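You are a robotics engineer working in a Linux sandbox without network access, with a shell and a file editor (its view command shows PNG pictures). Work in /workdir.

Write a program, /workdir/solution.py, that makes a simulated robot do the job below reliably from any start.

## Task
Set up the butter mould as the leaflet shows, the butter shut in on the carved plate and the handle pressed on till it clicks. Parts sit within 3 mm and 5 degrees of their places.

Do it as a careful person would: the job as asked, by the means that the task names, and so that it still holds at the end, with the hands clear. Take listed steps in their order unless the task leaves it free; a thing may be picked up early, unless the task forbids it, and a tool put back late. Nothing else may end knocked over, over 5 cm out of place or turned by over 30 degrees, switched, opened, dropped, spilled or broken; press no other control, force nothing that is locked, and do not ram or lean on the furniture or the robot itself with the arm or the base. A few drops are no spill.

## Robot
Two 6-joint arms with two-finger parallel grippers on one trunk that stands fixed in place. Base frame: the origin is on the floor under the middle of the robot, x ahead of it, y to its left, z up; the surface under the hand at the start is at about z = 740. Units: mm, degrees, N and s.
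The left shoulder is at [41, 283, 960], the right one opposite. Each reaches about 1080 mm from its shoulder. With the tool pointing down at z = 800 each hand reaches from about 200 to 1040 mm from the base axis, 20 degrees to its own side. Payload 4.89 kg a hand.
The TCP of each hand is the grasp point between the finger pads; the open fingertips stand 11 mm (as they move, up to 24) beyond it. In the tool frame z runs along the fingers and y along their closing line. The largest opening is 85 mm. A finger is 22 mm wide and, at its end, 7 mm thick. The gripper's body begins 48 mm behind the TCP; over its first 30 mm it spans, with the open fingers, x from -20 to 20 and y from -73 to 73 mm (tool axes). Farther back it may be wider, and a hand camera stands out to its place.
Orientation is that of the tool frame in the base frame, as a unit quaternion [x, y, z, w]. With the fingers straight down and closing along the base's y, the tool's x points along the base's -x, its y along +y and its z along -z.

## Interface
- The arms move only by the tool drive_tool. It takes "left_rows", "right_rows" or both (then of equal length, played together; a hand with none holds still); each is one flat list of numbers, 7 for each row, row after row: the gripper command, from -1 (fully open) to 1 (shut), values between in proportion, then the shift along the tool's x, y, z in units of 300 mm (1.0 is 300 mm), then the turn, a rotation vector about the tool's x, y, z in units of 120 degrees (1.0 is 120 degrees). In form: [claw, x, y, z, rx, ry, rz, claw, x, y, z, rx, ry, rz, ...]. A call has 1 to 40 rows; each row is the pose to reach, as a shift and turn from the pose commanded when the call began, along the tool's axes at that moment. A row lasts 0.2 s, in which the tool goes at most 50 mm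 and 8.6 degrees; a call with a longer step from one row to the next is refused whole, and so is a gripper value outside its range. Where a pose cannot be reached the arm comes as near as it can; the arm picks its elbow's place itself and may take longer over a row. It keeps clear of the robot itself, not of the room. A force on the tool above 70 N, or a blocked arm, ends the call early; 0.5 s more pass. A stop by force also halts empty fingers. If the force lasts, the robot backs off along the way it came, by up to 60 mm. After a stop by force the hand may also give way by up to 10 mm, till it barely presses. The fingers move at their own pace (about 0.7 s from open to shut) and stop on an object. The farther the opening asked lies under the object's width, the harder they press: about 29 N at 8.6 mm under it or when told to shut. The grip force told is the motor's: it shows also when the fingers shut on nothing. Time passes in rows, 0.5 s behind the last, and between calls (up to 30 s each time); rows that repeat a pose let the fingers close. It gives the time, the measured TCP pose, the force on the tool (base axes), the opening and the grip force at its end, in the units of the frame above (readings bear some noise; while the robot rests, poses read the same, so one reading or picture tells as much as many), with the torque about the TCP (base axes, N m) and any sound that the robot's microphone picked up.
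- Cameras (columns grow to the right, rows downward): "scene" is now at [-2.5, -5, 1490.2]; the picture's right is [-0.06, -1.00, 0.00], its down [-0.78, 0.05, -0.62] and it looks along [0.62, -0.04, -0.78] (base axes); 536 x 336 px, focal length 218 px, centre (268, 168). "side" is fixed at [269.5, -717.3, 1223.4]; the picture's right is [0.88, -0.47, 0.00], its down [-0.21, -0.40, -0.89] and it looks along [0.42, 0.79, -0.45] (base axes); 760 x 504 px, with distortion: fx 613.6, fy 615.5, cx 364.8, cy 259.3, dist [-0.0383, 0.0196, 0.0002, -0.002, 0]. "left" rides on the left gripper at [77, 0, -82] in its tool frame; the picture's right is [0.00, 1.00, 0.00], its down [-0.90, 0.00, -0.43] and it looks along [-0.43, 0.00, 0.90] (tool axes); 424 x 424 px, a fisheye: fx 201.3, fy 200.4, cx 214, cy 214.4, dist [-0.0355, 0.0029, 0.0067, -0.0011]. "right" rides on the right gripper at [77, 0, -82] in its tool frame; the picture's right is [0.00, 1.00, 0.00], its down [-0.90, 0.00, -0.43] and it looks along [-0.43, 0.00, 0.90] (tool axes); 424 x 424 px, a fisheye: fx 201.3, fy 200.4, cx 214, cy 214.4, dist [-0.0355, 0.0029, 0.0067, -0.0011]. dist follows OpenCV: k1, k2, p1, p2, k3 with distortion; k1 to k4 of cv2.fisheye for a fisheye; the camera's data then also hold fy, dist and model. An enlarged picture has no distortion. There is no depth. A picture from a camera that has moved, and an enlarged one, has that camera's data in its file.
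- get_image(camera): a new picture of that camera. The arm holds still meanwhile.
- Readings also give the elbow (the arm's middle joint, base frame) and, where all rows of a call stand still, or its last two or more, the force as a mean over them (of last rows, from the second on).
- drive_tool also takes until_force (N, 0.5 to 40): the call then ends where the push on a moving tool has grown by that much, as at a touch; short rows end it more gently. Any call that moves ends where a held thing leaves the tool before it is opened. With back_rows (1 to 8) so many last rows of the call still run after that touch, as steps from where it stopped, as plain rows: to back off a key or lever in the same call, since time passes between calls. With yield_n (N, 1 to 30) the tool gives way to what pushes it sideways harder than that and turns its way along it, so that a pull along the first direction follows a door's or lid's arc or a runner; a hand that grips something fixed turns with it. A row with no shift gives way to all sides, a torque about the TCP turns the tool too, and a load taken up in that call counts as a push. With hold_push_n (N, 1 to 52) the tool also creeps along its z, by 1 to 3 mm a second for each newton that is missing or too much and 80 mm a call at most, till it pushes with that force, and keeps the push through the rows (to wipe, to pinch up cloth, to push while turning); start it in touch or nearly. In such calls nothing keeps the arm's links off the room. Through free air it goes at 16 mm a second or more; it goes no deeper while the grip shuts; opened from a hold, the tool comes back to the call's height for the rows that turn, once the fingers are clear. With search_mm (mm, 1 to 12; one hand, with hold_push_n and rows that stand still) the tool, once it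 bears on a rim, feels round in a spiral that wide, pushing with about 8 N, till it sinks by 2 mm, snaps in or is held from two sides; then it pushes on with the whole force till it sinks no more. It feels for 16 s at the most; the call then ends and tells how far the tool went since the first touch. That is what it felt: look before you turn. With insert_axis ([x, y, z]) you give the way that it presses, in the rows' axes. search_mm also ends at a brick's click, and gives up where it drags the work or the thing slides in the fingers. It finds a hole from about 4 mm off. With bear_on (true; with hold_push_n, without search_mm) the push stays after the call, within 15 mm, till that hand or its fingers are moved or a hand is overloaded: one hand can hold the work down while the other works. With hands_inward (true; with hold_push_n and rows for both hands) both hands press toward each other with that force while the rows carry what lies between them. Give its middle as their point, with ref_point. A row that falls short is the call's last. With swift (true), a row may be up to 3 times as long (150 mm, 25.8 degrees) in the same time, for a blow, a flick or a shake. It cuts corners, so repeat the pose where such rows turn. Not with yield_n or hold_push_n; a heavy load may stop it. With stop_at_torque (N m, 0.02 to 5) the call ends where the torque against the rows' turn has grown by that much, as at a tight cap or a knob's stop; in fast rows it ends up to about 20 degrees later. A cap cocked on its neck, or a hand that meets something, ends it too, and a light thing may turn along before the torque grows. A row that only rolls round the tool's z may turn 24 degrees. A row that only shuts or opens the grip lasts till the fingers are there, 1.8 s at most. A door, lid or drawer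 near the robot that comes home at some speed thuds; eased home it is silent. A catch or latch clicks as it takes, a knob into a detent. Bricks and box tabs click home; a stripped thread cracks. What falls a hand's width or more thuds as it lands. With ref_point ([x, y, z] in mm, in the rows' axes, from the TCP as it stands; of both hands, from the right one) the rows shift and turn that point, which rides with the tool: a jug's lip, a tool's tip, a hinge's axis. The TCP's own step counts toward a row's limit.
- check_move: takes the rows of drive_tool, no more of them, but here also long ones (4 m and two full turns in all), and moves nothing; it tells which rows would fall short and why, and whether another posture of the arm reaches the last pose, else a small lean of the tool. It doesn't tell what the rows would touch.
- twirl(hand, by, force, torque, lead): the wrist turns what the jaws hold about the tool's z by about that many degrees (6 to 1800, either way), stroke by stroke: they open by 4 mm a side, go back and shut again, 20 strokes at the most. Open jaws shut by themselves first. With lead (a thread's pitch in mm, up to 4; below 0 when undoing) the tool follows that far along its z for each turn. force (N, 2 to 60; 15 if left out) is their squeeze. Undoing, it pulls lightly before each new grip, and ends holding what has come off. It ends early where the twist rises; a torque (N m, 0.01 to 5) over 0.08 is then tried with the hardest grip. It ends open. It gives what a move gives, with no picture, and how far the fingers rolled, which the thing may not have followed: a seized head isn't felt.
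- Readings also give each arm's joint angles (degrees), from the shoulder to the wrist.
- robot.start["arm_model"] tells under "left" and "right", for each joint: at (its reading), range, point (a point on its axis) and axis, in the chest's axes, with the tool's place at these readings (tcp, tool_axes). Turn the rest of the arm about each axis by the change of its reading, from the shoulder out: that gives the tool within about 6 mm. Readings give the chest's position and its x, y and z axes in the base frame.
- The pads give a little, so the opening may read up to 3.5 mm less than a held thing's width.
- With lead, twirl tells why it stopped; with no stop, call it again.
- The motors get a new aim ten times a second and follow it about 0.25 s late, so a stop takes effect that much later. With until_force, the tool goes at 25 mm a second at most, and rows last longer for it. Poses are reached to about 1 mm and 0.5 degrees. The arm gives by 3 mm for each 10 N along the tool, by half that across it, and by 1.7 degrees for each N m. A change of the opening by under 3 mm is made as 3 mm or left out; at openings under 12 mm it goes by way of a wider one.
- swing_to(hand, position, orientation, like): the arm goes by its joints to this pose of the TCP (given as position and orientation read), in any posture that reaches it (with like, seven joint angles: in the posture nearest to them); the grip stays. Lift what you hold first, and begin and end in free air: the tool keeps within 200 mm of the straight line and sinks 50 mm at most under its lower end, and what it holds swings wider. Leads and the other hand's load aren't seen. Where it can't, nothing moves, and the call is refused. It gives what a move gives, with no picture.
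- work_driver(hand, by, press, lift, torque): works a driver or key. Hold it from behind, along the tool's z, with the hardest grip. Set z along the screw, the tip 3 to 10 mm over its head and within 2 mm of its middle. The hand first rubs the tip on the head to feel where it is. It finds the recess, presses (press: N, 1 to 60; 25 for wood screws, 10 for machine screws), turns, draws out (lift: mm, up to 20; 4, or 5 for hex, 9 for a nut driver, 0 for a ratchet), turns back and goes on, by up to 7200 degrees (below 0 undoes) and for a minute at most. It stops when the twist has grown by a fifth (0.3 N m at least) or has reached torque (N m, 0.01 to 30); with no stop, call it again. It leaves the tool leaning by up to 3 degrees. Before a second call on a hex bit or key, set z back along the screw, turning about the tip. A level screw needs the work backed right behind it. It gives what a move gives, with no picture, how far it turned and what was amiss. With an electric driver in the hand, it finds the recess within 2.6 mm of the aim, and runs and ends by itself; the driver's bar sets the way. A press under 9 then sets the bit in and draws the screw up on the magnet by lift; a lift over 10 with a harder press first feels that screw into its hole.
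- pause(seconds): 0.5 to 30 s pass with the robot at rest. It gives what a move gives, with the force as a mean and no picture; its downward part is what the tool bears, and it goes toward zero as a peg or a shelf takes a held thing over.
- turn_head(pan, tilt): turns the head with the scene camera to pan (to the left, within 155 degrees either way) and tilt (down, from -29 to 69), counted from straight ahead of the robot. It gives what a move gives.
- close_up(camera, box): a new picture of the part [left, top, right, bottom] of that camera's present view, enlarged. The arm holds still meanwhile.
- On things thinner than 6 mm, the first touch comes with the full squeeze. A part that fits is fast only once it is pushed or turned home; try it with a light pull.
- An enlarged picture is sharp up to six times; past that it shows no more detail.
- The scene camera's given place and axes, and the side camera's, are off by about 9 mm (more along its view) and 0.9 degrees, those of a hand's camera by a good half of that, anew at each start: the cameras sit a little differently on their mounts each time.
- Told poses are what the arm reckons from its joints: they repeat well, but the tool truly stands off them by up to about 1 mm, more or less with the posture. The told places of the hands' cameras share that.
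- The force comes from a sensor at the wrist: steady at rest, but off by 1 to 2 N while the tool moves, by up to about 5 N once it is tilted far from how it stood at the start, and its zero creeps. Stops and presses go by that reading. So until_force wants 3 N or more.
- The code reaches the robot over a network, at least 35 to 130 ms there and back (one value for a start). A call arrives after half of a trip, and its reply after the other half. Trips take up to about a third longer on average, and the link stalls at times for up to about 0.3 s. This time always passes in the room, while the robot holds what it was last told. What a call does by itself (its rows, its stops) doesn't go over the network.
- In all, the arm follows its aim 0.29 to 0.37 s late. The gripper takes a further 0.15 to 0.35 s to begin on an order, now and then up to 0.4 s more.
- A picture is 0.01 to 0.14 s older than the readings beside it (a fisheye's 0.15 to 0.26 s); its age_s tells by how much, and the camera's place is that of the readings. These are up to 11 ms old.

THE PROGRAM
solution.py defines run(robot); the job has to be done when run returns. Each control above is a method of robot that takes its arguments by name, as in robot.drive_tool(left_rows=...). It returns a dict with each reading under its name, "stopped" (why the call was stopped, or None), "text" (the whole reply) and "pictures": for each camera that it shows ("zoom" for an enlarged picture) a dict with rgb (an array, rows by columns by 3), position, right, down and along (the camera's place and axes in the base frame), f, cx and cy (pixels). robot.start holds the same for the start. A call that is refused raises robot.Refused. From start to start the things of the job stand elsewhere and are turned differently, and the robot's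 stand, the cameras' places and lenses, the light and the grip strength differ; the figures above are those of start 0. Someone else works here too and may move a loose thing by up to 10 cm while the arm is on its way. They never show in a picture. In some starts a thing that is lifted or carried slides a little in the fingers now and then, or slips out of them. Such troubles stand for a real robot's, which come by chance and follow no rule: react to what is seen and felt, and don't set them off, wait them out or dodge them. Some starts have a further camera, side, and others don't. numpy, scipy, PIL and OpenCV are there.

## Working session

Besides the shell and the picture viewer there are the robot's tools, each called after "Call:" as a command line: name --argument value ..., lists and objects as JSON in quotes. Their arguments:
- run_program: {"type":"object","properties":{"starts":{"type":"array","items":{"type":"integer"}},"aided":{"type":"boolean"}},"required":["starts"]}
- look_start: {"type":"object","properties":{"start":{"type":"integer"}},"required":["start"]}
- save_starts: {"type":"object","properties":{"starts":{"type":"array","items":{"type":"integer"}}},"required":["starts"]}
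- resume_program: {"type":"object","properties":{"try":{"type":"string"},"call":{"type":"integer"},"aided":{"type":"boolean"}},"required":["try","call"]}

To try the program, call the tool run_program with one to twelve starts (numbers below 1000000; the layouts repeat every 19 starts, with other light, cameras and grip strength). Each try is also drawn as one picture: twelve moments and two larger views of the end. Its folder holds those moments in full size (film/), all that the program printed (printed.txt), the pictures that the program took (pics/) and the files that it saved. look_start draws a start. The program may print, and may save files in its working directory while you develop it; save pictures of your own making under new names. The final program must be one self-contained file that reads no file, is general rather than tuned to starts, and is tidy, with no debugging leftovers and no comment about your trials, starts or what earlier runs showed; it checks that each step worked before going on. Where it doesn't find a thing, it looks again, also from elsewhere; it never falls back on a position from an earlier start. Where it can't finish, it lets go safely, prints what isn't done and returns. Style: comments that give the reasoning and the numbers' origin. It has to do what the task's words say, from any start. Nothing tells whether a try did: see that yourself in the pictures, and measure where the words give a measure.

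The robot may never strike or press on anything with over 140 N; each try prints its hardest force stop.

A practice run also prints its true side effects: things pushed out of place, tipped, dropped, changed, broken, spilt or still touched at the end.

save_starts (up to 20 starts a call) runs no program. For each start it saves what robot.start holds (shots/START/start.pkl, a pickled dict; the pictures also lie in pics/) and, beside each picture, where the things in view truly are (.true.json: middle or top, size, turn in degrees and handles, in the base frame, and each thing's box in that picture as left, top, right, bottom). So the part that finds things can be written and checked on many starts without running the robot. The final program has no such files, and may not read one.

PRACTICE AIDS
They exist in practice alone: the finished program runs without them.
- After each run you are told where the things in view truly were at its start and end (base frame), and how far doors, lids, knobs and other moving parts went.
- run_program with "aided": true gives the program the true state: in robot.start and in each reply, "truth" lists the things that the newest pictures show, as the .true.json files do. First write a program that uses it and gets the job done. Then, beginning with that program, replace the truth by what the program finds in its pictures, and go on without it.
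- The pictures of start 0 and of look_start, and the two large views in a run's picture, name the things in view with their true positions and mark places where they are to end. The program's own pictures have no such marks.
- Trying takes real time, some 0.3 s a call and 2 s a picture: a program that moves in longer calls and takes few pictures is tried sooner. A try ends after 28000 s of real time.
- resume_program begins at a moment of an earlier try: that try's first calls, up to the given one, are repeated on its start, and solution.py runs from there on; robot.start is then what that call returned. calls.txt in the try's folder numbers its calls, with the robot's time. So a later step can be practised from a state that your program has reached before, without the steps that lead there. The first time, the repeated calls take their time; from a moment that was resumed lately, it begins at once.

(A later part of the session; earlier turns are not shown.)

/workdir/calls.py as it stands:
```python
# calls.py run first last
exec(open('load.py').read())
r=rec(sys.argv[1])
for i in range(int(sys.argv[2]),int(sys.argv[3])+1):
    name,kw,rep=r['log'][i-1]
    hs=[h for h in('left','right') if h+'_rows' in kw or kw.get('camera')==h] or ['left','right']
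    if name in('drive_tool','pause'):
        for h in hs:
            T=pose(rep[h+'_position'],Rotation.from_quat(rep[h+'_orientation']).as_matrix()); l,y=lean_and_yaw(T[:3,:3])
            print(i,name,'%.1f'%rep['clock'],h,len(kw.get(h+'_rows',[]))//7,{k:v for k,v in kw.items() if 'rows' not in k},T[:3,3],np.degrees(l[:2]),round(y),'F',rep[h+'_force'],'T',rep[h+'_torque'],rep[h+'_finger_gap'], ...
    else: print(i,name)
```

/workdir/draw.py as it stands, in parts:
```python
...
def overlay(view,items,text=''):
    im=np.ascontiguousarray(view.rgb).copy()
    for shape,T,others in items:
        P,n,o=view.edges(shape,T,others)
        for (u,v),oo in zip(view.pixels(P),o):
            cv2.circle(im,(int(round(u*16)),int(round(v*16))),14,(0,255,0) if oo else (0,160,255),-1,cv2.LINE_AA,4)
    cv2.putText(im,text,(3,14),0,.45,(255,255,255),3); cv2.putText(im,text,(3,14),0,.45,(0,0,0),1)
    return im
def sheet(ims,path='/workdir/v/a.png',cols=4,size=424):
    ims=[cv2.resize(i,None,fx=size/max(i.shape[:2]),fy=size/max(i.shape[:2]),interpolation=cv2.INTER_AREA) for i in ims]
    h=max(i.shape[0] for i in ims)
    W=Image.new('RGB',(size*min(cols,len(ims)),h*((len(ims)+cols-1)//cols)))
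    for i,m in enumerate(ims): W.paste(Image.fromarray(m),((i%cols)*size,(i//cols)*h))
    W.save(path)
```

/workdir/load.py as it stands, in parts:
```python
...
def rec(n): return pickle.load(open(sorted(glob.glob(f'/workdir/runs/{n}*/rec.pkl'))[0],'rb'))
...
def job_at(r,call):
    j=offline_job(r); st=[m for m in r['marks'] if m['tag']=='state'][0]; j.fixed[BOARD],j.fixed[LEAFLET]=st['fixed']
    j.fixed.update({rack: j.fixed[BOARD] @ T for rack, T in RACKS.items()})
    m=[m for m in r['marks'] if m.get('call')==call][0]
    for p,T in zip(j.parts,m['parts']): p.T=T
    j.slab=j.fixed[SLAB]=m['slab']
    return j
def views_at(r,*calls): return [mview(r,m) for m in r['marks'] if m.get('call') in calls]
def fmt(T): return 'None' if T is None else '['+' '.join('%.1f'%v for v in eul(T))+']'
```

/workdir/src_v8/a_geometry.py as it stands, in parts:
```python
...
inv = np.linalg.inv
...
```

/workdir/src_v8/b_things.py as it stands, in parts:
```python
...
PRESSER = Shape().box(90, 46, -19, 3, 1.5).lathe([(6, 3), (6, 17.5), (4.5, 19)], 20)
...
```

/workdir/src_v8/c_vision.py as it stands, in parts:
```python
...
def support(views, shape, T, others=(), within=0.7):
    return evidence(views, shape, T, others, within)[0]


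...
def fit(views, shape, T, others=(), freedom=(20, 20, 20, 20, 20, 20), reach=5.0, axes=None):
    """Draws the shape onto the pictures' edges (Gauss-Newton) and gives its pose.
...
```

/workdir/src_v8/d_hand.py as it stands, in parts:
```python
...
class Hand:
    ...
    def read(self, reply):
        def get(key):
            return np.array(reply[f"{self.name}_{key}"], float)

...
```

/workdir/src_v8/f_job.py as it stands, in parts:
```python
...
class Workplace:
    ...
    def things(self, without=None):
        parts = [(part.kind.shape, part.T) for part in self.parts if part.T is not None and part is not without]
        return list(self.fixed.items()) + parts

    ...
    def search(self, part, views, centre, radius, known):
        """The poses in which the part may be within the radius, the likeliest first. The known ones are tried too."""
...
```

View /workdir/runs/039_start97/film.png

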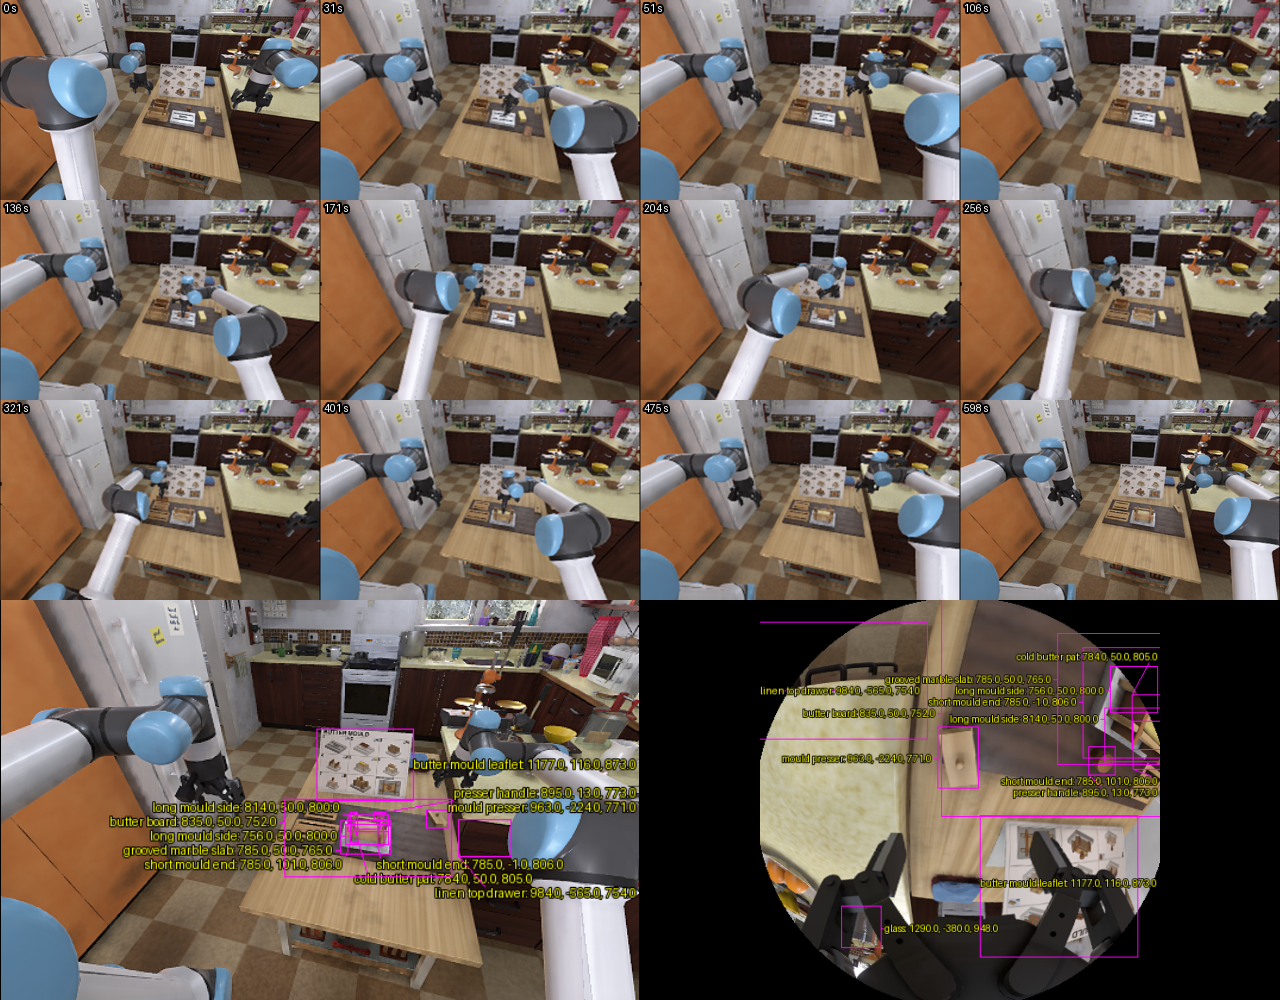

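```bash
cd /workdir && awk '$1>=238 && $1<=408' runs/039_start109/log.txt | sed -e "s/'rgb': '[^']*'//" | cut -c1-200 | grep -v "^ *[0-9]* *[0-9]* sight_slab" | head -70; grep sight_slab runs/039_start109/log.txt | tail -42 | cut -c1-80 | awk 'NR%4==0'; head -3 runs/039_start109/log.txt | cut -c1-200
```

```text
238   434 insert  cpu 2
242   443 inspect presser True seat[0.3 0.3 -0.8 -0.5 0.0 -0.2] {'sup': 1.0} cpu 1
246   450 inspect handle True [957.6 -131.5 762.2 -180.0 0.3 156.7] {'sup': 0.99, 'col': 0.83, } cpu 0
247   450 plan right seat=False up=[-0.97  0.    0.24] roll=0 w=26 open=50 lean=42 yaw=-53 held=[9.0 0.0 27.7 0.0 -42.0 -180.0] cpu 3
253   466 sight_load held [9.8 0.2 27.5 0.2 -41.3 180.0] [957.8 -130.9 791.3 -179.5 -0.9 -53.2] {'col': 0.97, 'sup': 0.94, } F 0.6 sq 28.9 cpu 1
253   466 pick_up gap 25.9 28.9 N cpu 1
256   474 sight_load held [9.7 0.2 28.0 0.2 -40.6 -180.0] [484.6 -228.3 780.8 -0.1 76.5 119.8] {'col': 0.96, 'sup': 0.94, } F 2.3 sq 28.8 cpu 1
259   481 set_down  cpu 4
263   488 inspect handle True [484.4 -229.5 758.2 0.2 73.5 120.8] {'sup': 0.97, 'col': 0.97, } cpu 0
265   492 plan left seat=True up=[0. 0. 1.] roll=0 w=38 open=62 lean=49 yaw=-59 held=[0.0 0.0 22.5 180.0 24.0 180.0] cpu 1
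271   503 sight_load held [2.2 0.2 21.9 179.9 19.7 180.0] [484.5 -227.3 787.3 0.1 -69.1 -59.4] {'col': 0.99, 'sup': 0.92, } F -0.7 sq 27.6 cpu 0
271   503 pick_up gap 37.8 27.6 N cpu 1
273   509 sight_load held [1.8 0.3 22.1 179.8 20.1 179.9] seat[0.4 -0.3 36.8 -0.3 -0.3 -0.2] {'col': 0.93, 'sup': 0.95, } F -0.5 sq 26.5 cpu 1
276   512 sight_load held [1.8 0.3 22.1 179.8 20.1 179.9] seat[-0.3 0.5 22.6 0.1 0.1 0.2] {'col': 0.92, 'sup': 0.97, } F -0.4 sq 27.5 cpu 1
280   516 sight_load held [1.7 0.3 22.2 179.7 20.0 179.9] seat[-0.1 0.9 15.3 0.1 0.2 0.2] {'col': 0.93, 'sup': 0.97, } F 0.1 sq 27.5 cpu 1
283   518 sight_load held [1.7 0.3 22.1 179.7 20.1 179.8] seat[-0.2 0.5 22.4 -0.4 -0.4 0.2] {'col': 0.93, 'sup': 0.95, } F -1.2 sq 27.3 cpu 1
287   522 sight_load held [1.7 0.3 22.2 179.6 20.0 179.8] seat[0.0 -0.0 14.6 0.0 0.2 -0.2] {'col': 0.91, 'sup': 0.97, } F -0.3 sq 27.5 cpu 0
290   525 sight_load held [1.8 0.2 22.2 179.6 19.6 179.7] seat[-0.7 0.1 22.8 -0.0 0.5 0.3] {'col': 0.91, 'sup': 1.0, } F -0.9 sq 27.5 cpu 1
294   528 sight_load held [1.8 0.2 22.1 179.5 20.0 179.7] seat[0.8 1.5 15.3 -0.1 -0.3 0.4] {'col': 0.93, 'sup': 0.97, } F 0.0 sq 26.8 cpu 0
297   531 sight_load held [2.0 0.2 22.0 179.5 19.0 179.6] seat[-0.1 0.4 22.2 -0.1 0.6 -0.1] {'col': 0.93, 'sup': 0.97, } F 0.0 sq 27.1 cpu 1
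301   535 sight_load held [1.7 0.2 22.2 179.4 19.8 179.6] seat[-2.1 -0.9 13.3 -0.2 -0.7 -0.0] {'col': 0.92, 'sup': 0.95, } F -0.7 sq 27.0 cpu 0
304   538 sight_load held [1.7 0.2 22.2 179.4 20.0 179.5] seat[0.1 0.4 21.5 -0.2 -0.5 0.0] {'col': 0.93, 'sup': 0.95, } F -0.4 sq 27.7 cpu 1
308   541 sight_load held [1.7 0.2 22.1 179.3 19.9 179.5] seat[1.4 -1.2 15.4 -0.3 0.1 0.0] {'col': 0.93, 'sup': 0.97, } F 0.4 sq 27.1 cpu 0
311   544 sight_load held [1.7 0.2 22.2 179.2 19.9 179.4] seat[-0.0 0.1 22.0 -0.3 0.1 0.1] {'col': 0.93, 'sup': 0.97, } F -0.2 sq 27.7 cpu 1
315   548 sight_load held [1.7 0.2 22.2 179.2 19.9 179.4] seat[-1.6 1.2 13.3 0.2 0.1 0.2] {'col': 0.93, 'sup': 1.0, } F -0.6 sq 26.9 cpu 1
316   548 insert TROUBLE the handle did not go into its seat {'sup': 1.0}
320   555 sight_load held [1.7 0.2 22.3 179.1 19.6 179.3] [486.4 221.2 783.0 0.0 -0.0 -0.0] {'col': 0.94, 'sup': 0.97, } F 0.1 sq 27.5 cpu 1
323   561 set_down  cpu 2
323   561 recover  cpu 2
327   568 inspect handle True [489.9 220.2 761.4 0.0 2.5 141.0] {'sup': 0.93, 'col': 0.91, } cpu 0
328   568 plan left seat=True up=[0. 0. 1.] roll=0 w=38 open=62 lean=4 yaw=-9 held=[-0.0 0.0 16.5 180.0 6.0 180.0] cpu 1
334   579 sight_load held [0.5 0.5 15.5 -179.6 5.0 180.0] [489.0 220.2 792.3 -0.7 -1.2 -9.1] {'col': 0.63, 'sup': 0.96, } F -0.7 sq 33.0 cpu 0
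334   579 pick_up gap 37.1 33.0 N cpu 1
336   584 sight_load held [0.6 0.5 15.3 -179.5 5.0 180.0] seat[-0.8 0.4 38.2 0.1 0.0 -0.1] {'col': 0.65, 'sup': 0.96, } F -0.7 sq 33.4 cpu 1
339   587 sight_load held [0.6 0.5 15.3 -179.5 4.9 180.0] seat[-0.6 0.2 22.4 0.1 0.1 -0.1] {'col': 0.67, 'sup': 0.98, } F 0.1 sq 32.7 cpu 1
343   591 sight_load held [0.7 0.5 15.2 -179.4 4.9 180.0] seat[-0.2 0.5 13.6 -0.2 -0.2 0.3] {'col': 0.65, 'sup': 0.94, } F -0.2 sq 33.2 cpu 0
346   593 sight_load held [0.6 0.5 15.3 -179.5 5.0 180.0] seat[-0.2 0.1 22.0 -0.2 -0.3 0.2] {'col': 0.66, 'sup': 0.99, } F -0.9 sq 33.0 cpu 1
350   597 sight_load held [0.7 0.4 15.2 -179.4 4.9 180.0] seat[0.0 -0.2 13.0 -0.1 -0.2 -0.2] {'col': 0.77, 'sup': 0.97, } F -0.5 sq 33.8 cpu 1
353   600 sight_load held [0.6 0.4 15.3 -179.3 4.8 180.0] seat[0.0 0.8 21.9 0.3 0.2 0.3] {'col': 0.74, 'sup': 0.97, } F -0.5 sq 32.9 cpu 0
357   604 sight_load held [0.7 0.5 15.3 -179.3 4.9 180.0] seat[0.9 1.5 11.0 0.2 0.2 0.3] {'col': 0.75, 'sup': 0.94, } F -0.6 sq 32.8 cpu 1
360   606 sight_load held [0.7 0.4 15.2 -179.3 5.2 180.0] seat[0.2 -0.0 22.3 0.1 -0.2 -0.2] {'col': 0.73, 'sup': 0.98, } F 0.0 sq 33.0 cpu 1
364   610 sight_load held [0.7 0.4 15.2 -179.3 5.1 180.0] seat[-1.9 -0.7 15.2 -0.3 -0.1 -0.3] {'col': 0.77, 'sup': 0.94, } F 0.5 sq 33.6 cpu 0
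367   613 sight_load held [0.6 0.4 15.3 -179.4 5.0 180.0] seat[-0.2 0.3 22.1 0.1 -0.1 0.3] {'col': 0.73, 'sup': 0.99, } F -0.5 sq 33.4 cpu 1
371   617 sight_load held [0.7 0.4 15.2 -179.4 4.9 180.0] seat[1.3 -1.3 14.1 0.1 0.0 0.3] {'col': 0.67, 'sup': 0.94, } F 1.4 sq 33.5 cpu 1
374   619 sight_load held [0.6 0.4 15.3 -179.4 5.0 180.0] seat[0.2 0.1 21.7 -0.0 -0.2 -0.2] {'col': 0.72, 'sup': 0.96, } F -0.9 sq 32.8 cpu 1
378   624 sight_load held [0.7 0.5 15.3 -179.4 4.9 180.0] seat[-1.8 1.7 12.2 -0.4 -0.1 0.1] {'col': 0.72, 'sup': 0.95, } F -0.1 sq 33.3 cpu 1
379   624 insert TROUBLE the handle did not go into its seat {'sup': 1.0}
383   631 sight_load held [0.2 0.4 16.1 -179.4 4.9 180.0] [486.8 -229.4 783.0 -0.2 -0.2 -0.1] {'col': 0.62, 'sup': 0.95, } F 0.3 sq 33.2 cpu 1
386   637 set_down  cpu 2
386   637 recover  cpu 2
391   648 inspect handle True [485.6 -229.8 761.4 0.0 2.3 156.2] {'sup': 0.98, 'col': 0.9, } cpu 0
392   648 plan right seat=True up=[0. 0. 1.] roll=0 w=38 open=62 lean=4 yaw=-9 held=[0.0 0.0 16.5 180.0 -6.0 0.0] cpu 1
398   659 sight_load held [-0.0 0.4 16.8 179.8 -4.5 0.0] [485.1 -229.9 790.9 0.4 0.8 171.1] {'col': 0.68, 'sup': 0.97, } F 0.0 sq 28.0 cpu 1
398   659 pick_up gap 37.8 28.0 N cpu 1
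400   664 sight_load held [0.4 0.4 16.2 179.8 -4.5 0.0] seat[-0.7 0.4 38.9 -0.2 0.1 -179.9] {'col': 0.67, 'sup': 0.95, } F 0.3 sq 28.2 cpu 1
403   667 sight_load held [0.4 0.4 16.2 179.7 -4.5 0.0] seat[-0.8 0.2 22.8 -0.2 0.1 179.9] {'col': 0.64, 'sup': 0.99, } F 0.7 sq 28.4 cpu 1
407   672 sight_load held [0.5 0.4 16.1 179.8 -4.7 0.0] seat[0.6 0.4 0.8 0.3 0.3 179.8] {'col': 0.6, 'sup': 0.96, } F 2.4 sq 28.4 cpu 0
200   371 sight_slab [-0.1 0.0 -0.1 0.0 0.0 0.0] {'sup': 1.0} cpu 0
232   427 sight_slab [-0.1 -0.0 -0.1 0.0 0.0 -0.0] {'sup': 1.0} cpu 0
277   512 sight_slab [0.7 0.1 -0.4 0.0 -0.0 0.1] {'sup': 1.0} cpu 0
291   525 sight_slab [0.6 0.3 -0.3 0.0 -0.0 0.1] {'sup': 1.0} cpu 0
305   538 sight_slab [0.5 0.3 -0.4 0.0 -0.0 0.1] {'sup': 1.0} cpu 0
337   584 sight_slab [0.3 0.3 -0.3 0.0 -0.0 0.1] {'sup': 1.0} cpu 0
351   597 sight_slab [0.3 0.1 -0.3 0.0 -0.0 0.0] {'sup': 1.0} cpu 0
365   610 sight_slab [0.5 0.1 -0.4 0.0 -0.0 0.0] {'sup': 1.0} cpu 0
379   624 sight_slab [0.2 0.1 -0.5 0.0 -0.0 0.1] {'sup': 1.0} cpu 0
414   681 sight_slab [0.5 0.1 0.1 -0.0 -0.0 0.1] {'sup': 1.0} cpu 0
 11    20 calibrate right True [0.3 4.1 7.7 -0.5 0.1 0.2] slab [684.9 0.3 779.0 0.0 -0.0 -0.1] white [206. 201. 197.] cpu 1
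 18    36 calibrate left True [1.1 -0.8 8.7 0.3 0.1 -0.2] slab [685.5 0.7 779.5 0.0 -0.0 0.2] white [206. 206. 207.] cpu 1
 35    65 take_stock board [50.1 -0.3 -38.0 0.0 0.0 -0.1] leaflet [296.0 75.0 -38.0 0.0 0.0 -2.0] carved plate[559.2 -247.7 751.7 -6.2 -1.3 62.3] butter[713.0 -163.6 770.3 0.2 -0.1 59.8] presser[803.2
```

```bash
cd /workdir && python3 calls.py 039_start97 222 231; grep -n "presser" runs/039_start97/log.txt | head -4 | cut -c1-250; awk '$1>=222 && $1<=230' runs/039_start97/log.txt | cut -c1-250; echo; awk '$1>=250' runs/039_start113/log.txt | sed -e "s/'rgb': '[^']*'//" | cut -c1-200 | grep -v "^ *[0-9]* *[0-9]* sight_slab" | tail -45
```

```text
222 check_move
223 drive_tool 455.5 right 17 {} [ 924.2 -197.8  831.6] [-15.51   0.08] -1 F [0.2, -0.5, -0.4] T [0.03, 0.0, 0.03] 60.5 0.1 
224 close_up
225 drive_tool 459.1 right 13 {'until_force': 8} [ 924.8 -210.5  783.6] [-15.63   0.34] 0 F [0.3, -0.5, -0.1] T [0.06, 0.03, 0.01] 60.5 0.1 
226 drive_tool 460.6 right 1 {} [ 924.7 -210.5  783.9] [-15.63   0.34] 0 F [0.2, -0.5, 0.3] T [0.0, 0.05, 0.0] 48.3 35.1 
227 drive_tool 462.6 right 6 {} [ 924.4 -210.4  813.6] [-15.63   0.34] 0 F [0.1, -0.4, -1.5] T [0.02, 0.02, -0.01] 48.3 35.0 
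228 close_up
229 check_move
230 drive_tool 467.1 right 16 {} [ 924.4 -210.4  813.8] [-15.63   0.34] 0 F [0.1, -0.5, -0.7] T [0.02, 0.0, 0.0] 36.4 0.1 stopped in row 1 (right hand): the held thing left the tool; the commanded pose is now the measured one
231 drive_tool 468.5 right 1 {} [ 924.4 -210.4  813.8] [-15.63   0.34] 0 F [0.2, -0.5, -0.5] T [0.04, 0.04, -0.01] 50.3 0.1 
3: 35    72 take_stock board [49.9 -0.4 -38.1 -0.0 0.0 -0.1] leaflet [296.9 59.9 -38.0 0.0 0.0 3.0] carved plate[696.7 -133.1 761.1 -0.3 -1.2 -12.4] butter[834.0 -91.7 769.2 -0.3 0.1 14.0] presser[950.9 -215.0 770.1 0.4 -0.0 179.4] handle[895.0 12.9 
86:221   443 inspect presser True [951.5 -214.8 770.7 -0.4 0.1 179.5] {'sup': 0.98, 'col': 0.96, 'rgb': '0.14 0.23 -0.37 -0.26 -0.57 -0.16'} cpu 1
91:230   467 set_down TROUBLE the presser slipped out of the fingers {'col': 0.74, 'sup': 0.92, 'rgb': '0.12 0.21 -0.35 -0.20 -0.46 -0.19'}
93:238   477 search presser[963.6 -223.7 770.6 0.4 0.2 19.3] cpu 8
222   443 plan right seat=False up=[0. 0. 1.] roll=16 w=46 open=60 lean=16 yaw=-0 held=[-27.0 -0.0 13.3 164.0 0.0 0.0] cpu 7
228   463 sight_load held [-27.2 -1.4 14.0 163.9 -0.7 0.2] [951.5 -215.6 800.3 -0.5 0.3 179.9] {'col': 0.74, 'sup': 0.92, 'rgb': '0.12 0.21 -0.35 -0.20 -0.46 -0.19'} F -1.5 sq 35.0 cpu 1
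228   463 pick_up gap 48.3 35.0 N cpu 1
230   467 set_down TROUBLE the presser slipped out of the fingers {'col': 0.74, 'sup': 0.92, 'rgb': '0.12 0.21 -0.35 -0.20 -0.46 -0.19'}

259   511 sight_load held [0.3 0.4 13.7 -180.0 0.1 -180.0] seat[0.2 -0.3 2.4 0.4 -0.1 -179.9] {'col': 0.93, 'sup': 0.97, } F 0.4 sq 25.3 cpu 0
262   514 insert  cpu 2
267   525 inspect presser True seat[-0.6 -0.1 -1.1 -1.2 0.5 -179.8] {'sup': 0.99} cpu 1
271   533 inspect handle True [570.9 98.5 762.8 -180.0 0.4 163.9] {'sup': 1.0, 'col': 0.8, } cpu 0
273   538 plan right seat=False up=[-0.97  0.    0.24] roll=0 w=26 open=50 lean=42 yaw=-1 held=[9.0 0.0 27.7 0.0 -42.0 -180.0] cpu 2
279   549 sight_load held [8.7 0.3 28.1 0.2 -41.9 180.0] [571.1 97.6 791.8 179.9 -0.4 -0.8] {'col': 1.0, 'sup': 0.98, } F 1.6 sq 23.5 cpu 1
279   549 pick_up gap 24.8 23.5 N cpu 1
283   560 sight_load held [8.7 0.3 27.9 0.0 -46.2 180.0] [534.9 260.7 782.2 0.5 71.6 -29.4] {'col': 1.0, 'sup': 0.95, } F 2.5 sq 23.6 cpu 0
286   566 set_down  cpu 3
292   579 inspect handle True [531.2 256.9 758.5 -0.1 76.0 -35.3] {'sup': 0.93, 'col': 0.99, } cpu 0
293   579 plan left seat=True up=[0. 0. 1.] roll=0 w=38 open=62 lean=46 yaw=-35 held=[9.0 0.0 22.5 180.0 30.0 0.0] cpu 1
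299   593 sight_load held [9.3 0.3 21.6 179.9 28.7 0.0] [532.3 256.9 788.9 -0.8 -74.6 145.4] {'col': 0.81, 'sup': 0.94, } F -0.4 sq 27.1 cpu 1
299   593 pick_up gap 37.2 27.1 N cpu 1
301   599 sight_load held [9.5 0.3 21.4 180.0 28.6 0.0] seat[0.2 0.2 38.3 0.1 0.1 -179.7] {'col': 1.0, 'sup': 0.95, } F -1.8 sq 27.4 cpu 1
304   602 sight_load held [9.6 0.3 21.2 179.9 27.7 0.0] seat[-0.3 -0.4 22.0 0.0 1.0 179.8] {'col': 0.92, 'sup': 0.96, } F -1.7 sq 27.9 cpu 1
308   606 sight_load held [9.4 0.3 21.6 179.9 27.9 0.0] seat[-0.1 -0.6 11.7 0.2 -0.1 179.8] {'col': 1.0, 'sup': 0.97, } F -2.0 sq 27.6 cpu 1
311   609 sight_load held [9.5 0.3 21.5 -180.0 28.1 0.0] seat[0.8 -0.2 22.2 0.2 -0.4 -179.7] {'col': 0.92, 'sup': 0.97, } F -2.0 sq 27.8 cpu 0
315   613 sight_load held [9.3 0.3 21.7 -180.0 28.0 0.0] seat[0.1 -1.0 11.8 0.2 0.3 179.8] {'col': 1.0, 'sup': 0.96, } F -2.3 sq 27.0 cpu 1
318   615 sight_load held [9.7 0.3 21.0 -180.0 27.7 0.0] seat[-1.0 -0.8 22.9 -0.3 0.5 179.8] {'col': 0.92, 'sup': 0.97, } F -2.2 sq 27.2 cpu 0
322   619 sight_load held [9.4 0.3 21.6 -180.0 28.0 0.0] seat[2.1 1.7 13.8 -0.2 -0.3 -179.7] {'col': 1.0, 'sup': 0.94, } F -1.4 sq 27.6 cpu 1
325   622 sight_load held [9.8 0.3 20.7 180.0 27.2 0.0] seat[-1.0 0.3 22.3 0.1 1.0 179.8] {'col': 0.92, 'sup': 0.97, } F -2.0 sq 27.7 cpu 1
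329   626 sight_load held [9.4 0.3 21.7 180.0 27.8 0.0] seat[0.2 -2.1 13.7 0.2 -0.5 -179.7] {'col': 1.0, 'sup': 0.97, } F -2.2 sq 27.7 cpu 1
332   629 sight_load held [9.4 0.3 21.6 -180.0 28.1 0.0] seat[-0.4 -0.9 21.9 -0.3 -0.4 179.8] {'col': 1.0, 'sup': 0.9, } F -2.4 sq 27.7 cpu 1
336   633 sight_load held [9.3 0.3 21.7 -180.0 28.0 0.0] seat[1.1 -1.6 12.4 0.1 0.2 179.8] {'col': 1.0, 'sup': 0.96, } F -0.9 sq 27.0 cpu 1
339   636 sight_load held [9.4 0.3 21.6 -180.0 28.2 0.0] seat[0.6 -0.6 21.9 -0.3 -0.5 179.8] {'col': 1.0, 'sup': 0.9, } F -1.9 sq 27.4 cpu 1
343   640 sight_load held [9.4 0.3 21.6 -180.0 27.9 0.0] seat[-0.8 -0.1 12.1 -0.1 0.6 -179.7] {'col': 1.0, 'sup': 0.96, } F -1.8 sq 27.5 cpu 1
344   640 insert TROUBLE the handle did not go into its seat {'sup': 0.91}
348   648 sight_load held [9.3 0.3 21.7 180.0 28.0 0.0] [535.0 261.2 785.8 -0.2 -0.3 -180.0] {'col': 1.0, 'sup': 0.93, } F -1.6 sq 27.8 cpu 1
351   654 set_down  cpu 2
351   654 recover  cpu 2
355   660 inspect handle True [535.0 261.2 762.2 -0.0 2.2 -154.6] {'sup': 0.99, 'col': 0.96, } cpu 0
356   660 plan left seat=True up=[0. 0. 1.] roll=0 w=38 open=62 lean=4 yaw=-5 held=[-0.0 0.0 16.5 180.0 6.0 180.0] cpu 1
362   672 sight_load held [0.6 0.1 16.3 179.7 5.2 -180.0] [534.6 261.2 792.2 0.5 -1.4 -4.4] {'col': 0.69, 'sup': 0.94, } F -0.7 sq 27.1 cpu 1
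362   672 pick_up gap 37.6 27.1 N cpu 1
364   676 sight_load held [0.7 0.1 16.1 179.5 5.2 180.0] seat[-0.3 -1.4 38.0 -0.2 -0.0 -0.1] {'col': 0.71, 'sup': 0.95, } F 0.2 sq 27.7 cpu 1
367   679 sight_load held [0.7 0.2 16.1 179.4 5.2 180.0] seat[-0.2 -0.6 22.1 -0.2 -0.1 -0.1] {'col': 0.76, 'sup': 0.94, } F -0.2 sq 27.6 cpu 1
371   683 sight_load held [0.7 0.2 16.1 179.4 5.0 180.0] seat[0.2 -0.7 12.1 0.3 0.1 -0.1] {'col': 0.72, 'sup': 0.94, } F -0.3 sq 28.0 cpu 1
374   686 sight_load held [0.7 0.2 16.1 179.4 5.1 180.0] seat[0.6 -0.5 21.6 -0.2 0.0 0.4] {'col': 0.77, 'sup': 0.96, } F -0.1 sq 27.2 cpu 1
378   691 sight_load held [0.7 0.2 16.2 179.4 5.0 180.0] seat[0.0 -0.8 1.2 0.2 0.1 -0.1] {'col': 0.67, 'sup': 0.97, } F 1.4 sq 27.2 cpu 1
381   694 insert  cpu 4
385   701 inspect handle True seat[0.1 -0.7 1.0 0.0 0.4 123.9] {'sup': 1.0} cpu 0
   [389] heard: snap
390   710 press True cpu 0
396   722 square_up left cpu 0
400   729 astray ['seat[0.4 -0.3 -0.6 1.7 -0.0 179.8]', 'seat[-0.4 0.1 -0.5 -0.1 0.0 0.0]', 'seat[-0.0 0.4 -0.7 0.2 0.1 -0.1]', 'seat[0.0 -0.2 -0.9 -0.1 -0.2 0.0]', 'seat[0.1 -0.2 -0.9 0.2 0.2 0.2]', 
```

```bash
cd /workdir && python3 calls.py 039_start109 274 310 | grep -v close_up | cut -c1-330; python3 calls.py 039_start109 400 408 | grep -v close_up | cut -c1-330;  python3 calls.py 039_start113 364 380 | grep -v close_up | cut -c1-330
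```

```text
275 drive_tool 511.9 left 6 {} [695.1   1.  909. ] [ 0.28 20.28] 0 F [0.1, -0.8, -0.4] T [0.11, 0.05, -0.02] 37.8 27.5 
278 drive_tool 514.6 left 12 {'until_force': 4} [695.2   1.2 900.9] [ 0.28 20.28] 0 F [-0.6, -0.6, -0.2] T [0.09, -0.01, -0.01] 37.8 27.1 stopped in row 7 (left hand): the force on the tool changed by as much as was asked; the commanded pose now lies on the row's line, as far along as the tool got
279 pause 515.7 left 0 {'seconds': 0.5} [695.3   1.4 901.7] [ 0.28 20.28] 0 F [-0.1, -1.0, 0.1] T [0.14, 0.05, -0.03] 37.8 27.5 
279 pause 515.7 right 0 {'seconds': 0.5} [ 449.9 -400.5 1100. ] [ 0.11 -0.11] 0 F [0.7, -0.1, 0.6] T [-0.02, 0.06, 0.02] 84.8 0.1 
282 drive_tool 518.3 left 6 {} [695.1   1.6 908.9] [-0.27 19.7 ] 0 F [0.6, -0.3, -1.2] T [0.05, 0.16, 0.0] 37.8 27.3 
285 drive_tool 521.1 left 12 {'until_force': 4} [695.4   0.8 901. ] [ 0.48 20.15] 0 F [-0.3, -0.6, -0.4] T [0.1, -0.02, -0.01] 37.8 26.8 stopped in row 7 (left hand): the force on the tool changed by as much as was asked; the commanded pose now lies on the row's line, as far along as the tool got
286 pause 522.2 left 0 {'seconds': 0.5} [695.4   0.8 901. ] [ 0.48 20.15] 0 F [-0.1, -0.4, -0.3] T [0.07, 0.0, -0.01] 37.8 27.5 
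286 pause 522.2 right 0 {'seconds': 0.5} [ 449.9 -400.5 1100. ] [ 0.11 -0.11] 0 F [0.4, 0.0, 0.6] T [-0.01, 0.02, 0.01] 84.8 0.1 
289 drive_tool 524.6 left 6 {} [695.    0.8 909.2] [ 0.28 20.04] 0 F [-0.2, -0.8, -0.9] T [0.12, 0.01, -0.02] 37.8 27.5 
292 drive_tool 527.3 left 12 {'until_force': 4} [696.    2.3 901.6] [ 0.29 19.7 ] 0 F [0.1, 0.0, -0.3] T [0.01, 0.03, 0.01] 37.8 26.8 stopped in row 7 (left hand): the force on the tool changed by as much as was asked; the commanded pose now lies on the row's line, as far along as the tool got
293 pause 528.3 left 0 {'seconds': 0.5} [696.    2.2 901.7] [ 0.17 19.7 ] 0 F [0.3, -0.2, 0.0] T [0.02, 0.07, 0.0] 37.8 26.8 
293 pause 528.3 right 0 {'seconds': 0.5} [ 449.9 -400.5 1100. ] [ 0.11 -0.11] 0 F [0.7, 0.0, 0.5] T [-0.01, 0.06, 0.02] 84.8 0.0 
296 drive_tool 530.9 left 6 {} [695.2   1.2 908.3] [ 0.37 19.58] 0 F [0.1, -0.5, 0.0] T [0.07, 0.03, 0.01] 37.8 27.1 
299 drive_tool 533.9 left 12 {'until_force': 4} [693.   -0.4 899.8] [ 0.36 19.11] 0 F [0.5, 0.3, -0.6] T [-0.03, 0.11, 0.04] 37.8 27.3 stopped in row 8 (left hand): the force on the tool changed by as much as was asked; the commanded pose now lies on the row's line, as far along as the tool got
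300 pause 535.0 left 0 {'seconds': 0.5} [693.   -0.3 899.8] [ 0.36 19.11] 0 F [0.4, 0.1, -0.7] T [-0.01, 0.09, 0.01] 37.8 27.0 
300 pause 535.0 right 0 {'seconds': 0.5} [ 449.9 -400.5 1100. ] [ 0.11 -0.11] 0 F [0.7, -0.1, 0.8] T [0.01, 0.06, 0.01] 84.8 0.0 
303 drive_tool 537.5 left 6 {} [695.1   0.9 908.1] [ 0.37 19.45] 0 F [-0.5, 0.1, -0.4] T [-0.01, -0.03, 0.03] 37.8 27.7 
306 drive_tool 540.3 left 12 {'until_force': 4} [696.6  -0.4 901.6] [ 0.37 20.04] 0 F [0.3, -0.1, 0.3] T [0.02, 0.04, 0.03] 37.8 27.4 stopped in row 6 (left hand): the force on the tool changed by as much as was asked; the commanded pose now lies on the row's line, as far along as the tool got
307 pause 541.4 left 0 {'seconds': 0.5} [696.6  -0.5 901.7] [ 0.37 20.04] 0 F [0.4, 0.1, 0.4] T [0.0, 0.07, 0.03] 37.8 27.1 
307 pause 541.4 right 0 {'seconds': 0.5} [ 449.9 -400.5 1100. ] [ 0.11 -0.11] 0 F [0.9, -0.1, 0.6] T [0.01, 0.1, 0.01] 84.8 0.1 
310 drive_tool 543.9 left 6 {} [695.4   0.6 908.2] [ 0.37 20.04] 0 F [0.0, -0.2, -0.2] T [0.04, 0.02, 0.01] 37.8 27.7 
402 drive_tool 666.7 right 7 {} [685.8   0.1 904.7] [0.   4.36] 0 F [0.3, -0.6, 0.7] T [0.1, 0.04, 0.02] 37.8 28.4 
405 drive_tool 670.8 right 12 {'until_force': 4} [687.1   0.7 883. ] [-0.45  4.47] 0 F [-0.1, -0.5, 2.6] T [0.08, -0.03, 0.04] 37.8 28.6 stopped in row 12 (right hand): the force on the tool changed by as much as was asked; the commanded pose now lies on the row's line, as far along as the tool got
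406 pause 671.8 left 0 {'seconds': 0.5} [ 450.3  399.2 1100.9] [0.   0.11] 0 F [0.4, -0.4, -0.4] T [0.07, 0.06, 0.01] 51.5 0.0 
406 pause 671.8 right 0 {'seconds': 0.5} [687.2   0.7 883. ] [-0.45  4.47] 0 F [0.2, -0.5, 2.4] T [0.06, 0.01, 0.04] 37.8 28.4 
366 drive_tool 679.2 left 7 {} [737.1  99.8 905.1] [0.35 5.04] 0 F [-0.2, -0.2, -0.2] T [0.03, 0.01, 0.06] 37.6 27.6 
369 drive_tool 682.2 left 12 {'until_force': 4} [737.6  99.6 895.1] [0.81 5.16] 0 F [-0.2, -0.2, -0.1] T [0.04, -0.03, 0.04] 37.6 27.9 stopped in row 8 (left hand): the force on the tool changed by as much as was asked; the commanded pose now lies on the row's line, as far along as the tool got
370 pause 683.3 left 0 {'seconds': 0.5} [737.6  99.6 895.1] [0.81 5.16] 0 F [-0.2, -0.2, -0.3] T [0.03, -0.03, 0.04] 37.6 28.0 
370 pause 683.3 right 0 {'seconds': 0.5} [ 449.5 -399.7 1100.1] [ 0.11 -0.11] 0 F [-0.7, 0.4, 0.4] T [-0.05, -0.11, 0.0] 39.2 0.1 
373 drive_tool 686.1 left 6 {} [738.2  99.9 904.7] [0.22 5.04] 0 F [-0.2, -0.7, -0.1] T [0.08, -0.04, 0.02] 37.6 27.2 
376 drive_tool 689.8 left 11 {'until_force': 4} [737.3  99.6 884.2] [0.81 5.16] 0 F [-0.4, 0.0, 1.7] T [0.01, -0.04, 0.05] 37.6 27.1 stopped in row 11 (left hand): the force on the tool changed by as much as was asked; the commanded pose now lies on the row's line, as far along as the tool got
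377 pause 690.8 left 0 {'seconds': 0.5} [737.3  99.5 884.4] [0.81 5.16] 0 F [-0.6, 0.0, 1.4] T [0.01, -0.07, 0.05] 37.6 27.2 
377 pause 690.8 right 0 {'seconds': 0.5} [ 449.5 -399.7 1100.1] [ 0.11 -0.11] 0 F [-0.7, 0.2, 0.3] T [-0.02, -0.1, -0.01] 39.2 0.1 
380 drive_tool 692.9 left 1 {} [737.3  99.5 884.3] [0.81 5.16] 0 F [-0.1, 0.0, 0.2] T [0.02, -0.01, 0.05] 52.0 0.0 
```

```bash
cd /workdir && cat draw.py && cat > t47.py <<'EOF'
from load import *
r=rec(sys.argv[1]); calls=[int(c) for c in sys.argv[2:]]
ims=[]
for c in calls:
    j=job_at(r,c); v=views_at(r,c)[0]
    m=[m for m in r['marks'] if m.get('call')==c][0]
    th=[(p.kind.shape,p.T) for p in j.parts if p.T is not None]
    pres=j.parts[6]
    T=fit([v],PRESSER,pres.T,j.things(pres),(3,3,0.3,0.5,0.5,2),4)
    print(c,m['name'],'presser est',fmt(inv(j.slab)@pres.T),'refit',fmt(inv(j.slab)@T),round(support([v],PRESSER,T,j.things(pres)),2),'handle',fmt(inv(j.slab)@j.parts[7].T), v.rgb.shape)
    ims.append(overlay(v,th[-2:],th))
sheet(ims)
EOF
python3 t47.py 039_start109 276 277 280 281 339 340
```

```text
import numpy as np, cv2
from PIL import Image
def overlay(view,items,text=''):
    im=np.ascontiguousarray(view.rgb).copy()
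    for shape,T,others in items:
        P,n,o=view.edges(shape,T,others)
        for (u,v),oo in zip(view.pixels(P),o):
            cv2.circle(im,(int(round(u*16)),int(round(v*16))),14,(0,255,0) if oo else (0,160,255),-1,cv2.LINE_AA,4)
    cv2.putText(im,text,(3,14),0,.45,(255,255,255),3); cv2.putText(im,text,(3,14),0,.45,(0,0,0),1)
    return im
def sheet(ims,path='/workdir/v/a.png',cols=4,size=424):
    ims=[cv2.resize(i,None,fx=size/max(i.shape[:2]),fy=size/max(i.shape[:2]),interpolation=cv2.INTER_AREA) for i in ims]
    h=max(i.shape[0] for i in ims)
    W=Image.new('RGB',(size*min(cols,len(ims)),h*((len(ims)+cols-1)//cols)))
    for i,m in enumerate(ims): W.paste(Image.fromarray(m),((i%cols)*size,(i//cols)*h))
    W.save(path)
276 left presser est [-0.3 0.3 62.2 -0.5 0.0 89.8] refit [0.7 0.5 62.2 -0.5 0.0 90.0] 0.92 handle [-0.4 0.5 109.6 0.3 0.2 0.1] (424, 424, 3)Traceback (most recent call last):
  File "/workdir/t47.py", line 11, in <module>
    ims.append(overlay(v,th[-2:],th))
               ~~~~~~~^^^^^^^^^^^^^^
  File "/workdir/draw.py", line 5, in overlay
    for shape,T,others in items:
        ^^^^^^^^^^^^^^
ValueError: not enough values to unpack (expected 3, got 2)
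```

```bash
cd /workdir && sed -i 's/ims.append(overlay(v,th\[-2:\],th))/ims.append(overlay(v,[(p.kind.shape,p.T,j.things(p)) for p in j.parts[-2:]]+[(SLAB,j.slab,th)],str(c)))/; s/^sheet(ims)/sheet(ims,cols=3,size=560)/' t47.py && python3 t47.py 039_start109 276 277 280 281 339 340
```

```text
276 left presser est [-0.3 0.3 62.2 -0.5 0.0 89.8] refit [0.7 0.5 62.2 -0.5 0.0 90.0] 0.92 handle [-0.4 0.5 109.6 0.3 0.2 0.1] (424, 424, 3)
277 left presser est [-0.3 0.3 62.2 -0.5 0.0 89.8] refit [0.7 0.5 62.2 -0.5 0.0 90.0] 0.94 handle [-0.3 0.5 109.6 0.1 0.1 0.2] (424, 424, 3)
280 left presser est [-0.3 0.3 62.2 -0.5 0.0 89.8] refit [1.2 0.9 62.3 -0.5 0.0 89.8] 0.9 handle [-0.2 1.0 102.4 0.2 0.2 0.1] (424, 424, 3)
281 left presser est [-0.3 0.3 62.2 -0.5 0.0 89.8] refit [1.2 1.0 62.2 -0.5 0.0 90.1] 0.9 handle [-0.1 0.9 102.3 0.1 0.2 0.2] (424, 424, 3)
339 left presser est [-0.3 0.3 62.2 -0.5 0.0 89.8] refit [-0.7 0.8 62.2 -0.5 0.0 89.9] 0.9 handle [-0.5 0.2 109.4 0.1 0.1 -0.2] (424, 424, 3)
340 left presser est [-0.3 0.3 62.2 -0.5 0.0 89.8] refit [-0.4 0.8 62.2 -0.5 0.0 89.8] 0.81 handle [-0.6 0.2 109.4 0.1 0.1 -0.1] (424, 424, 3)
```

View /workdir/v/a.png

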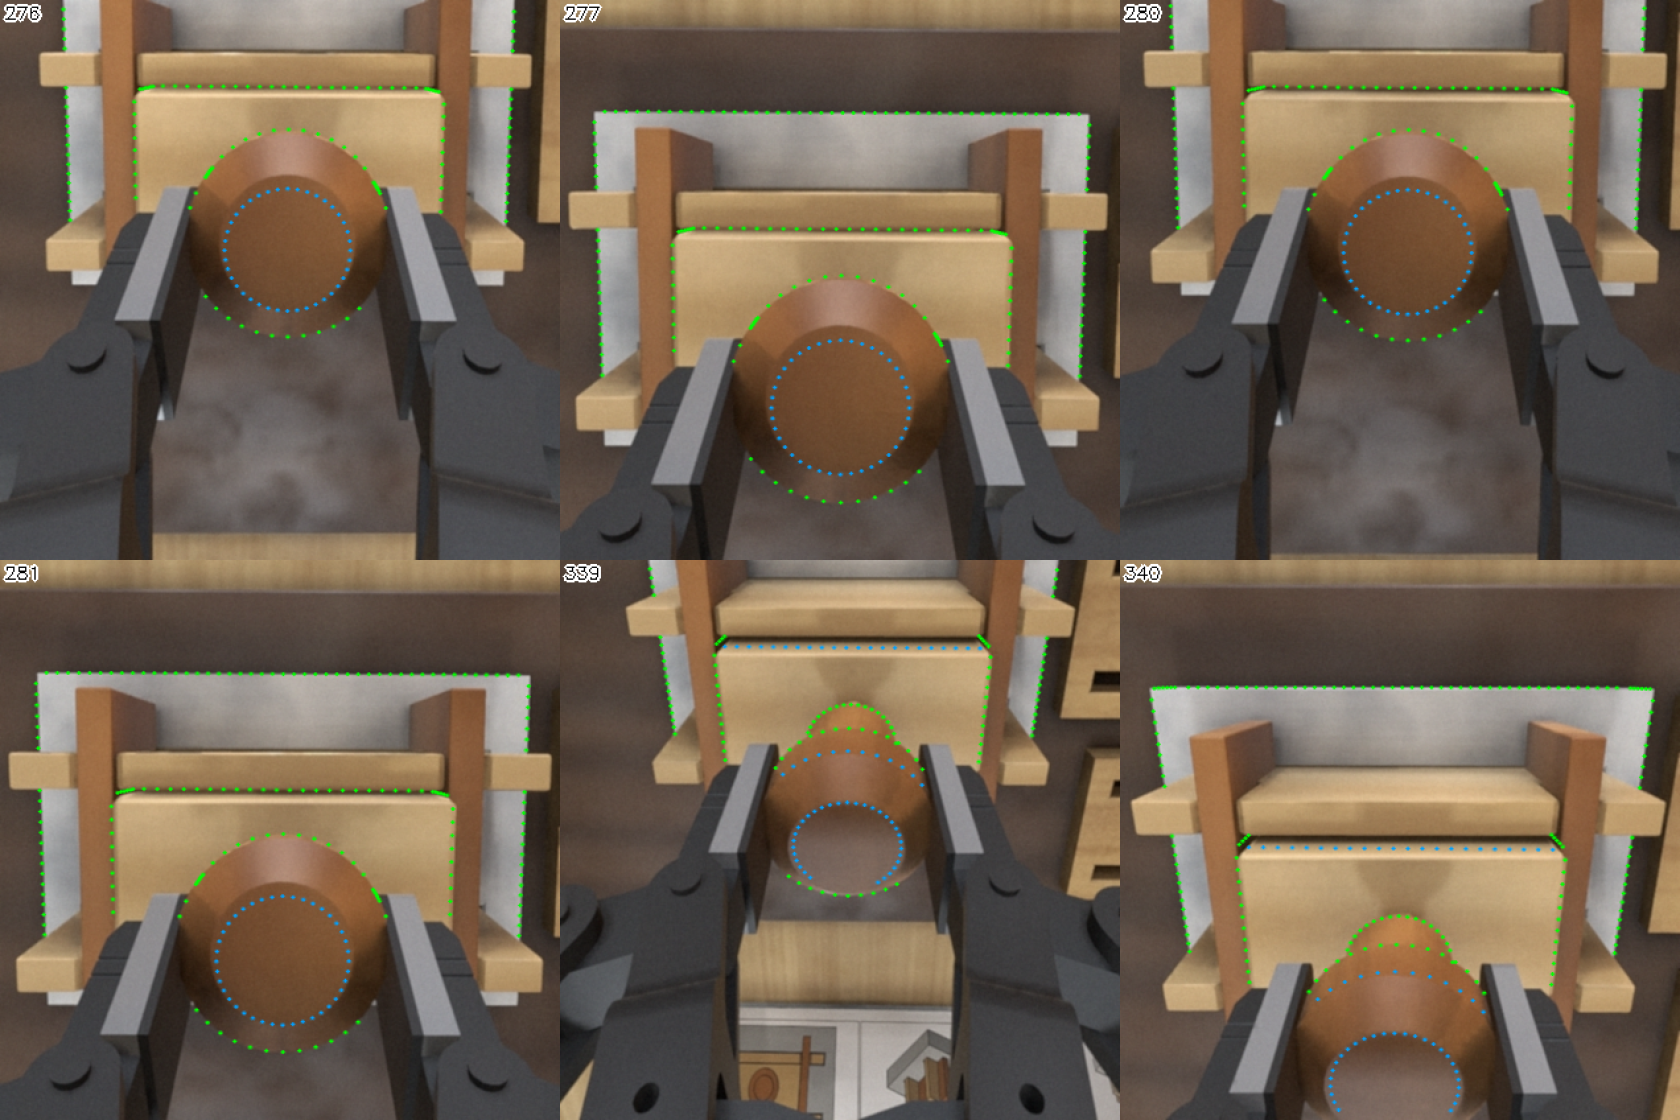

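```bash
cd /workdir && cat > t48.py <<'EOF'
import glob,re
for f in sorted(glob.glob('runs/0[23]*/log.txt')):
    L=open(f).read().split('\n'); cur=None; out=[]
    for l in L:
        m=re.search(r'inspect (\w+ ?\w*) True',l)
        if m: kind=m[1]
        if ' plan ' in l and kind=='handle' and 'seat=True' in l:
            out.append('|'+re.search(r'plan (\w)',l)[1]+' '+re.search(r'held=\[(.*?)\]',l)[1].split()[4]); cur=1
        elif ' plan ' in l: cur=None
        m=re.search(r'sight_load held \[(.*?)\] seat\[(.*?)\]',l)
        if cur and m:
            z=float(m[2].split()[2])
            if z<19: out.append('%s'%z+('(%s)'%m[1].split()[4] if out[-1][0]=='|' else ''))
    if out: print(f[5:-8],' '.join(out))
EOF
python3 t48.py
```

```text
029_start22 |r 6.0 2.3(4.6)
029_start23 |l 6.0 2.0(5.7)
029_start24 |l -6.0 1.4(-6.7)
029_start28 |r -6.0 1.5(-4.2)
029_start32 |r -18.0 12.6(-17.7) 1.9
029_start33 |r -18.0 2.7(-15.4)
031_start45 |r -6.0 |r 6.0 1.2(6.6)
031_start48 |r -6.0 1.4(-4.4)
031_start50 |l 6.0 1.0(6.7)
031_start53 |r 6.0 1.6(6.8)
031_start55 |l -6.0 0.9(-4.5)
032_start54 |r 6.0 2.8(5.4)
032_start56 |r -18.0 12.6(-16.9) 1.9
032_start59 |l -6.0 12.9(-6.4) 2.3
032_start68 |r -6.0 1.1(-6.0)
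034_start24 |l 6.0 1.6(6.8)
034_start51 |r 24.0 |r -18.0 |l -18.0 12.7(-16.9) 2.2
034_start56 |l -18.0 13.8(-16.9) 2.7
034_start6 |l -6.0 1.5(-7.0)
034_start62 |l 6.0 1.3(4.6)
037_start80 |l -6.0 |l 6.0 2.4(4.0)
037_start82 |l -6.0 |l -6.0 1.0(-7.3)
037_start85 |r 6.0 |r 6.0 2.4(5.5)
037_start87 |r 6.0 |l -6.0 1.1(-4.7)
038_start81 |l 6.0 |l -6.0 1.2(-6.7)
038_start83 |r 6.0
038_start84 |r -18.0 |r 30.0 1.4(28.9)
038_start89 |r 24.0 |r -18.0 2.1(-17.5)
038_start94 |l 30.0 |l -18.0 12.4(-17.4) 2.5
039_start100 |l -6.0 1.2(-5.7)
039_start103 |r -18.0 2.0(-16.7)
039_start109 |l 24.0 15.3(20.0) 14.6 15.3 13.3 15.4 13.3 |l 6.0 13.6(4.9) 13.0 11.0 15.2 14.1 12.2 |r -6.0 0.8(-4.7)
039_start113 |l 30.0 11.7(27.9) 11.8 13.8 13.7 12.4 12.1 |l 6.0 12.1(5.0) 1.2
039_start98 |r 6.0 13.5(5.1) 3.2
```

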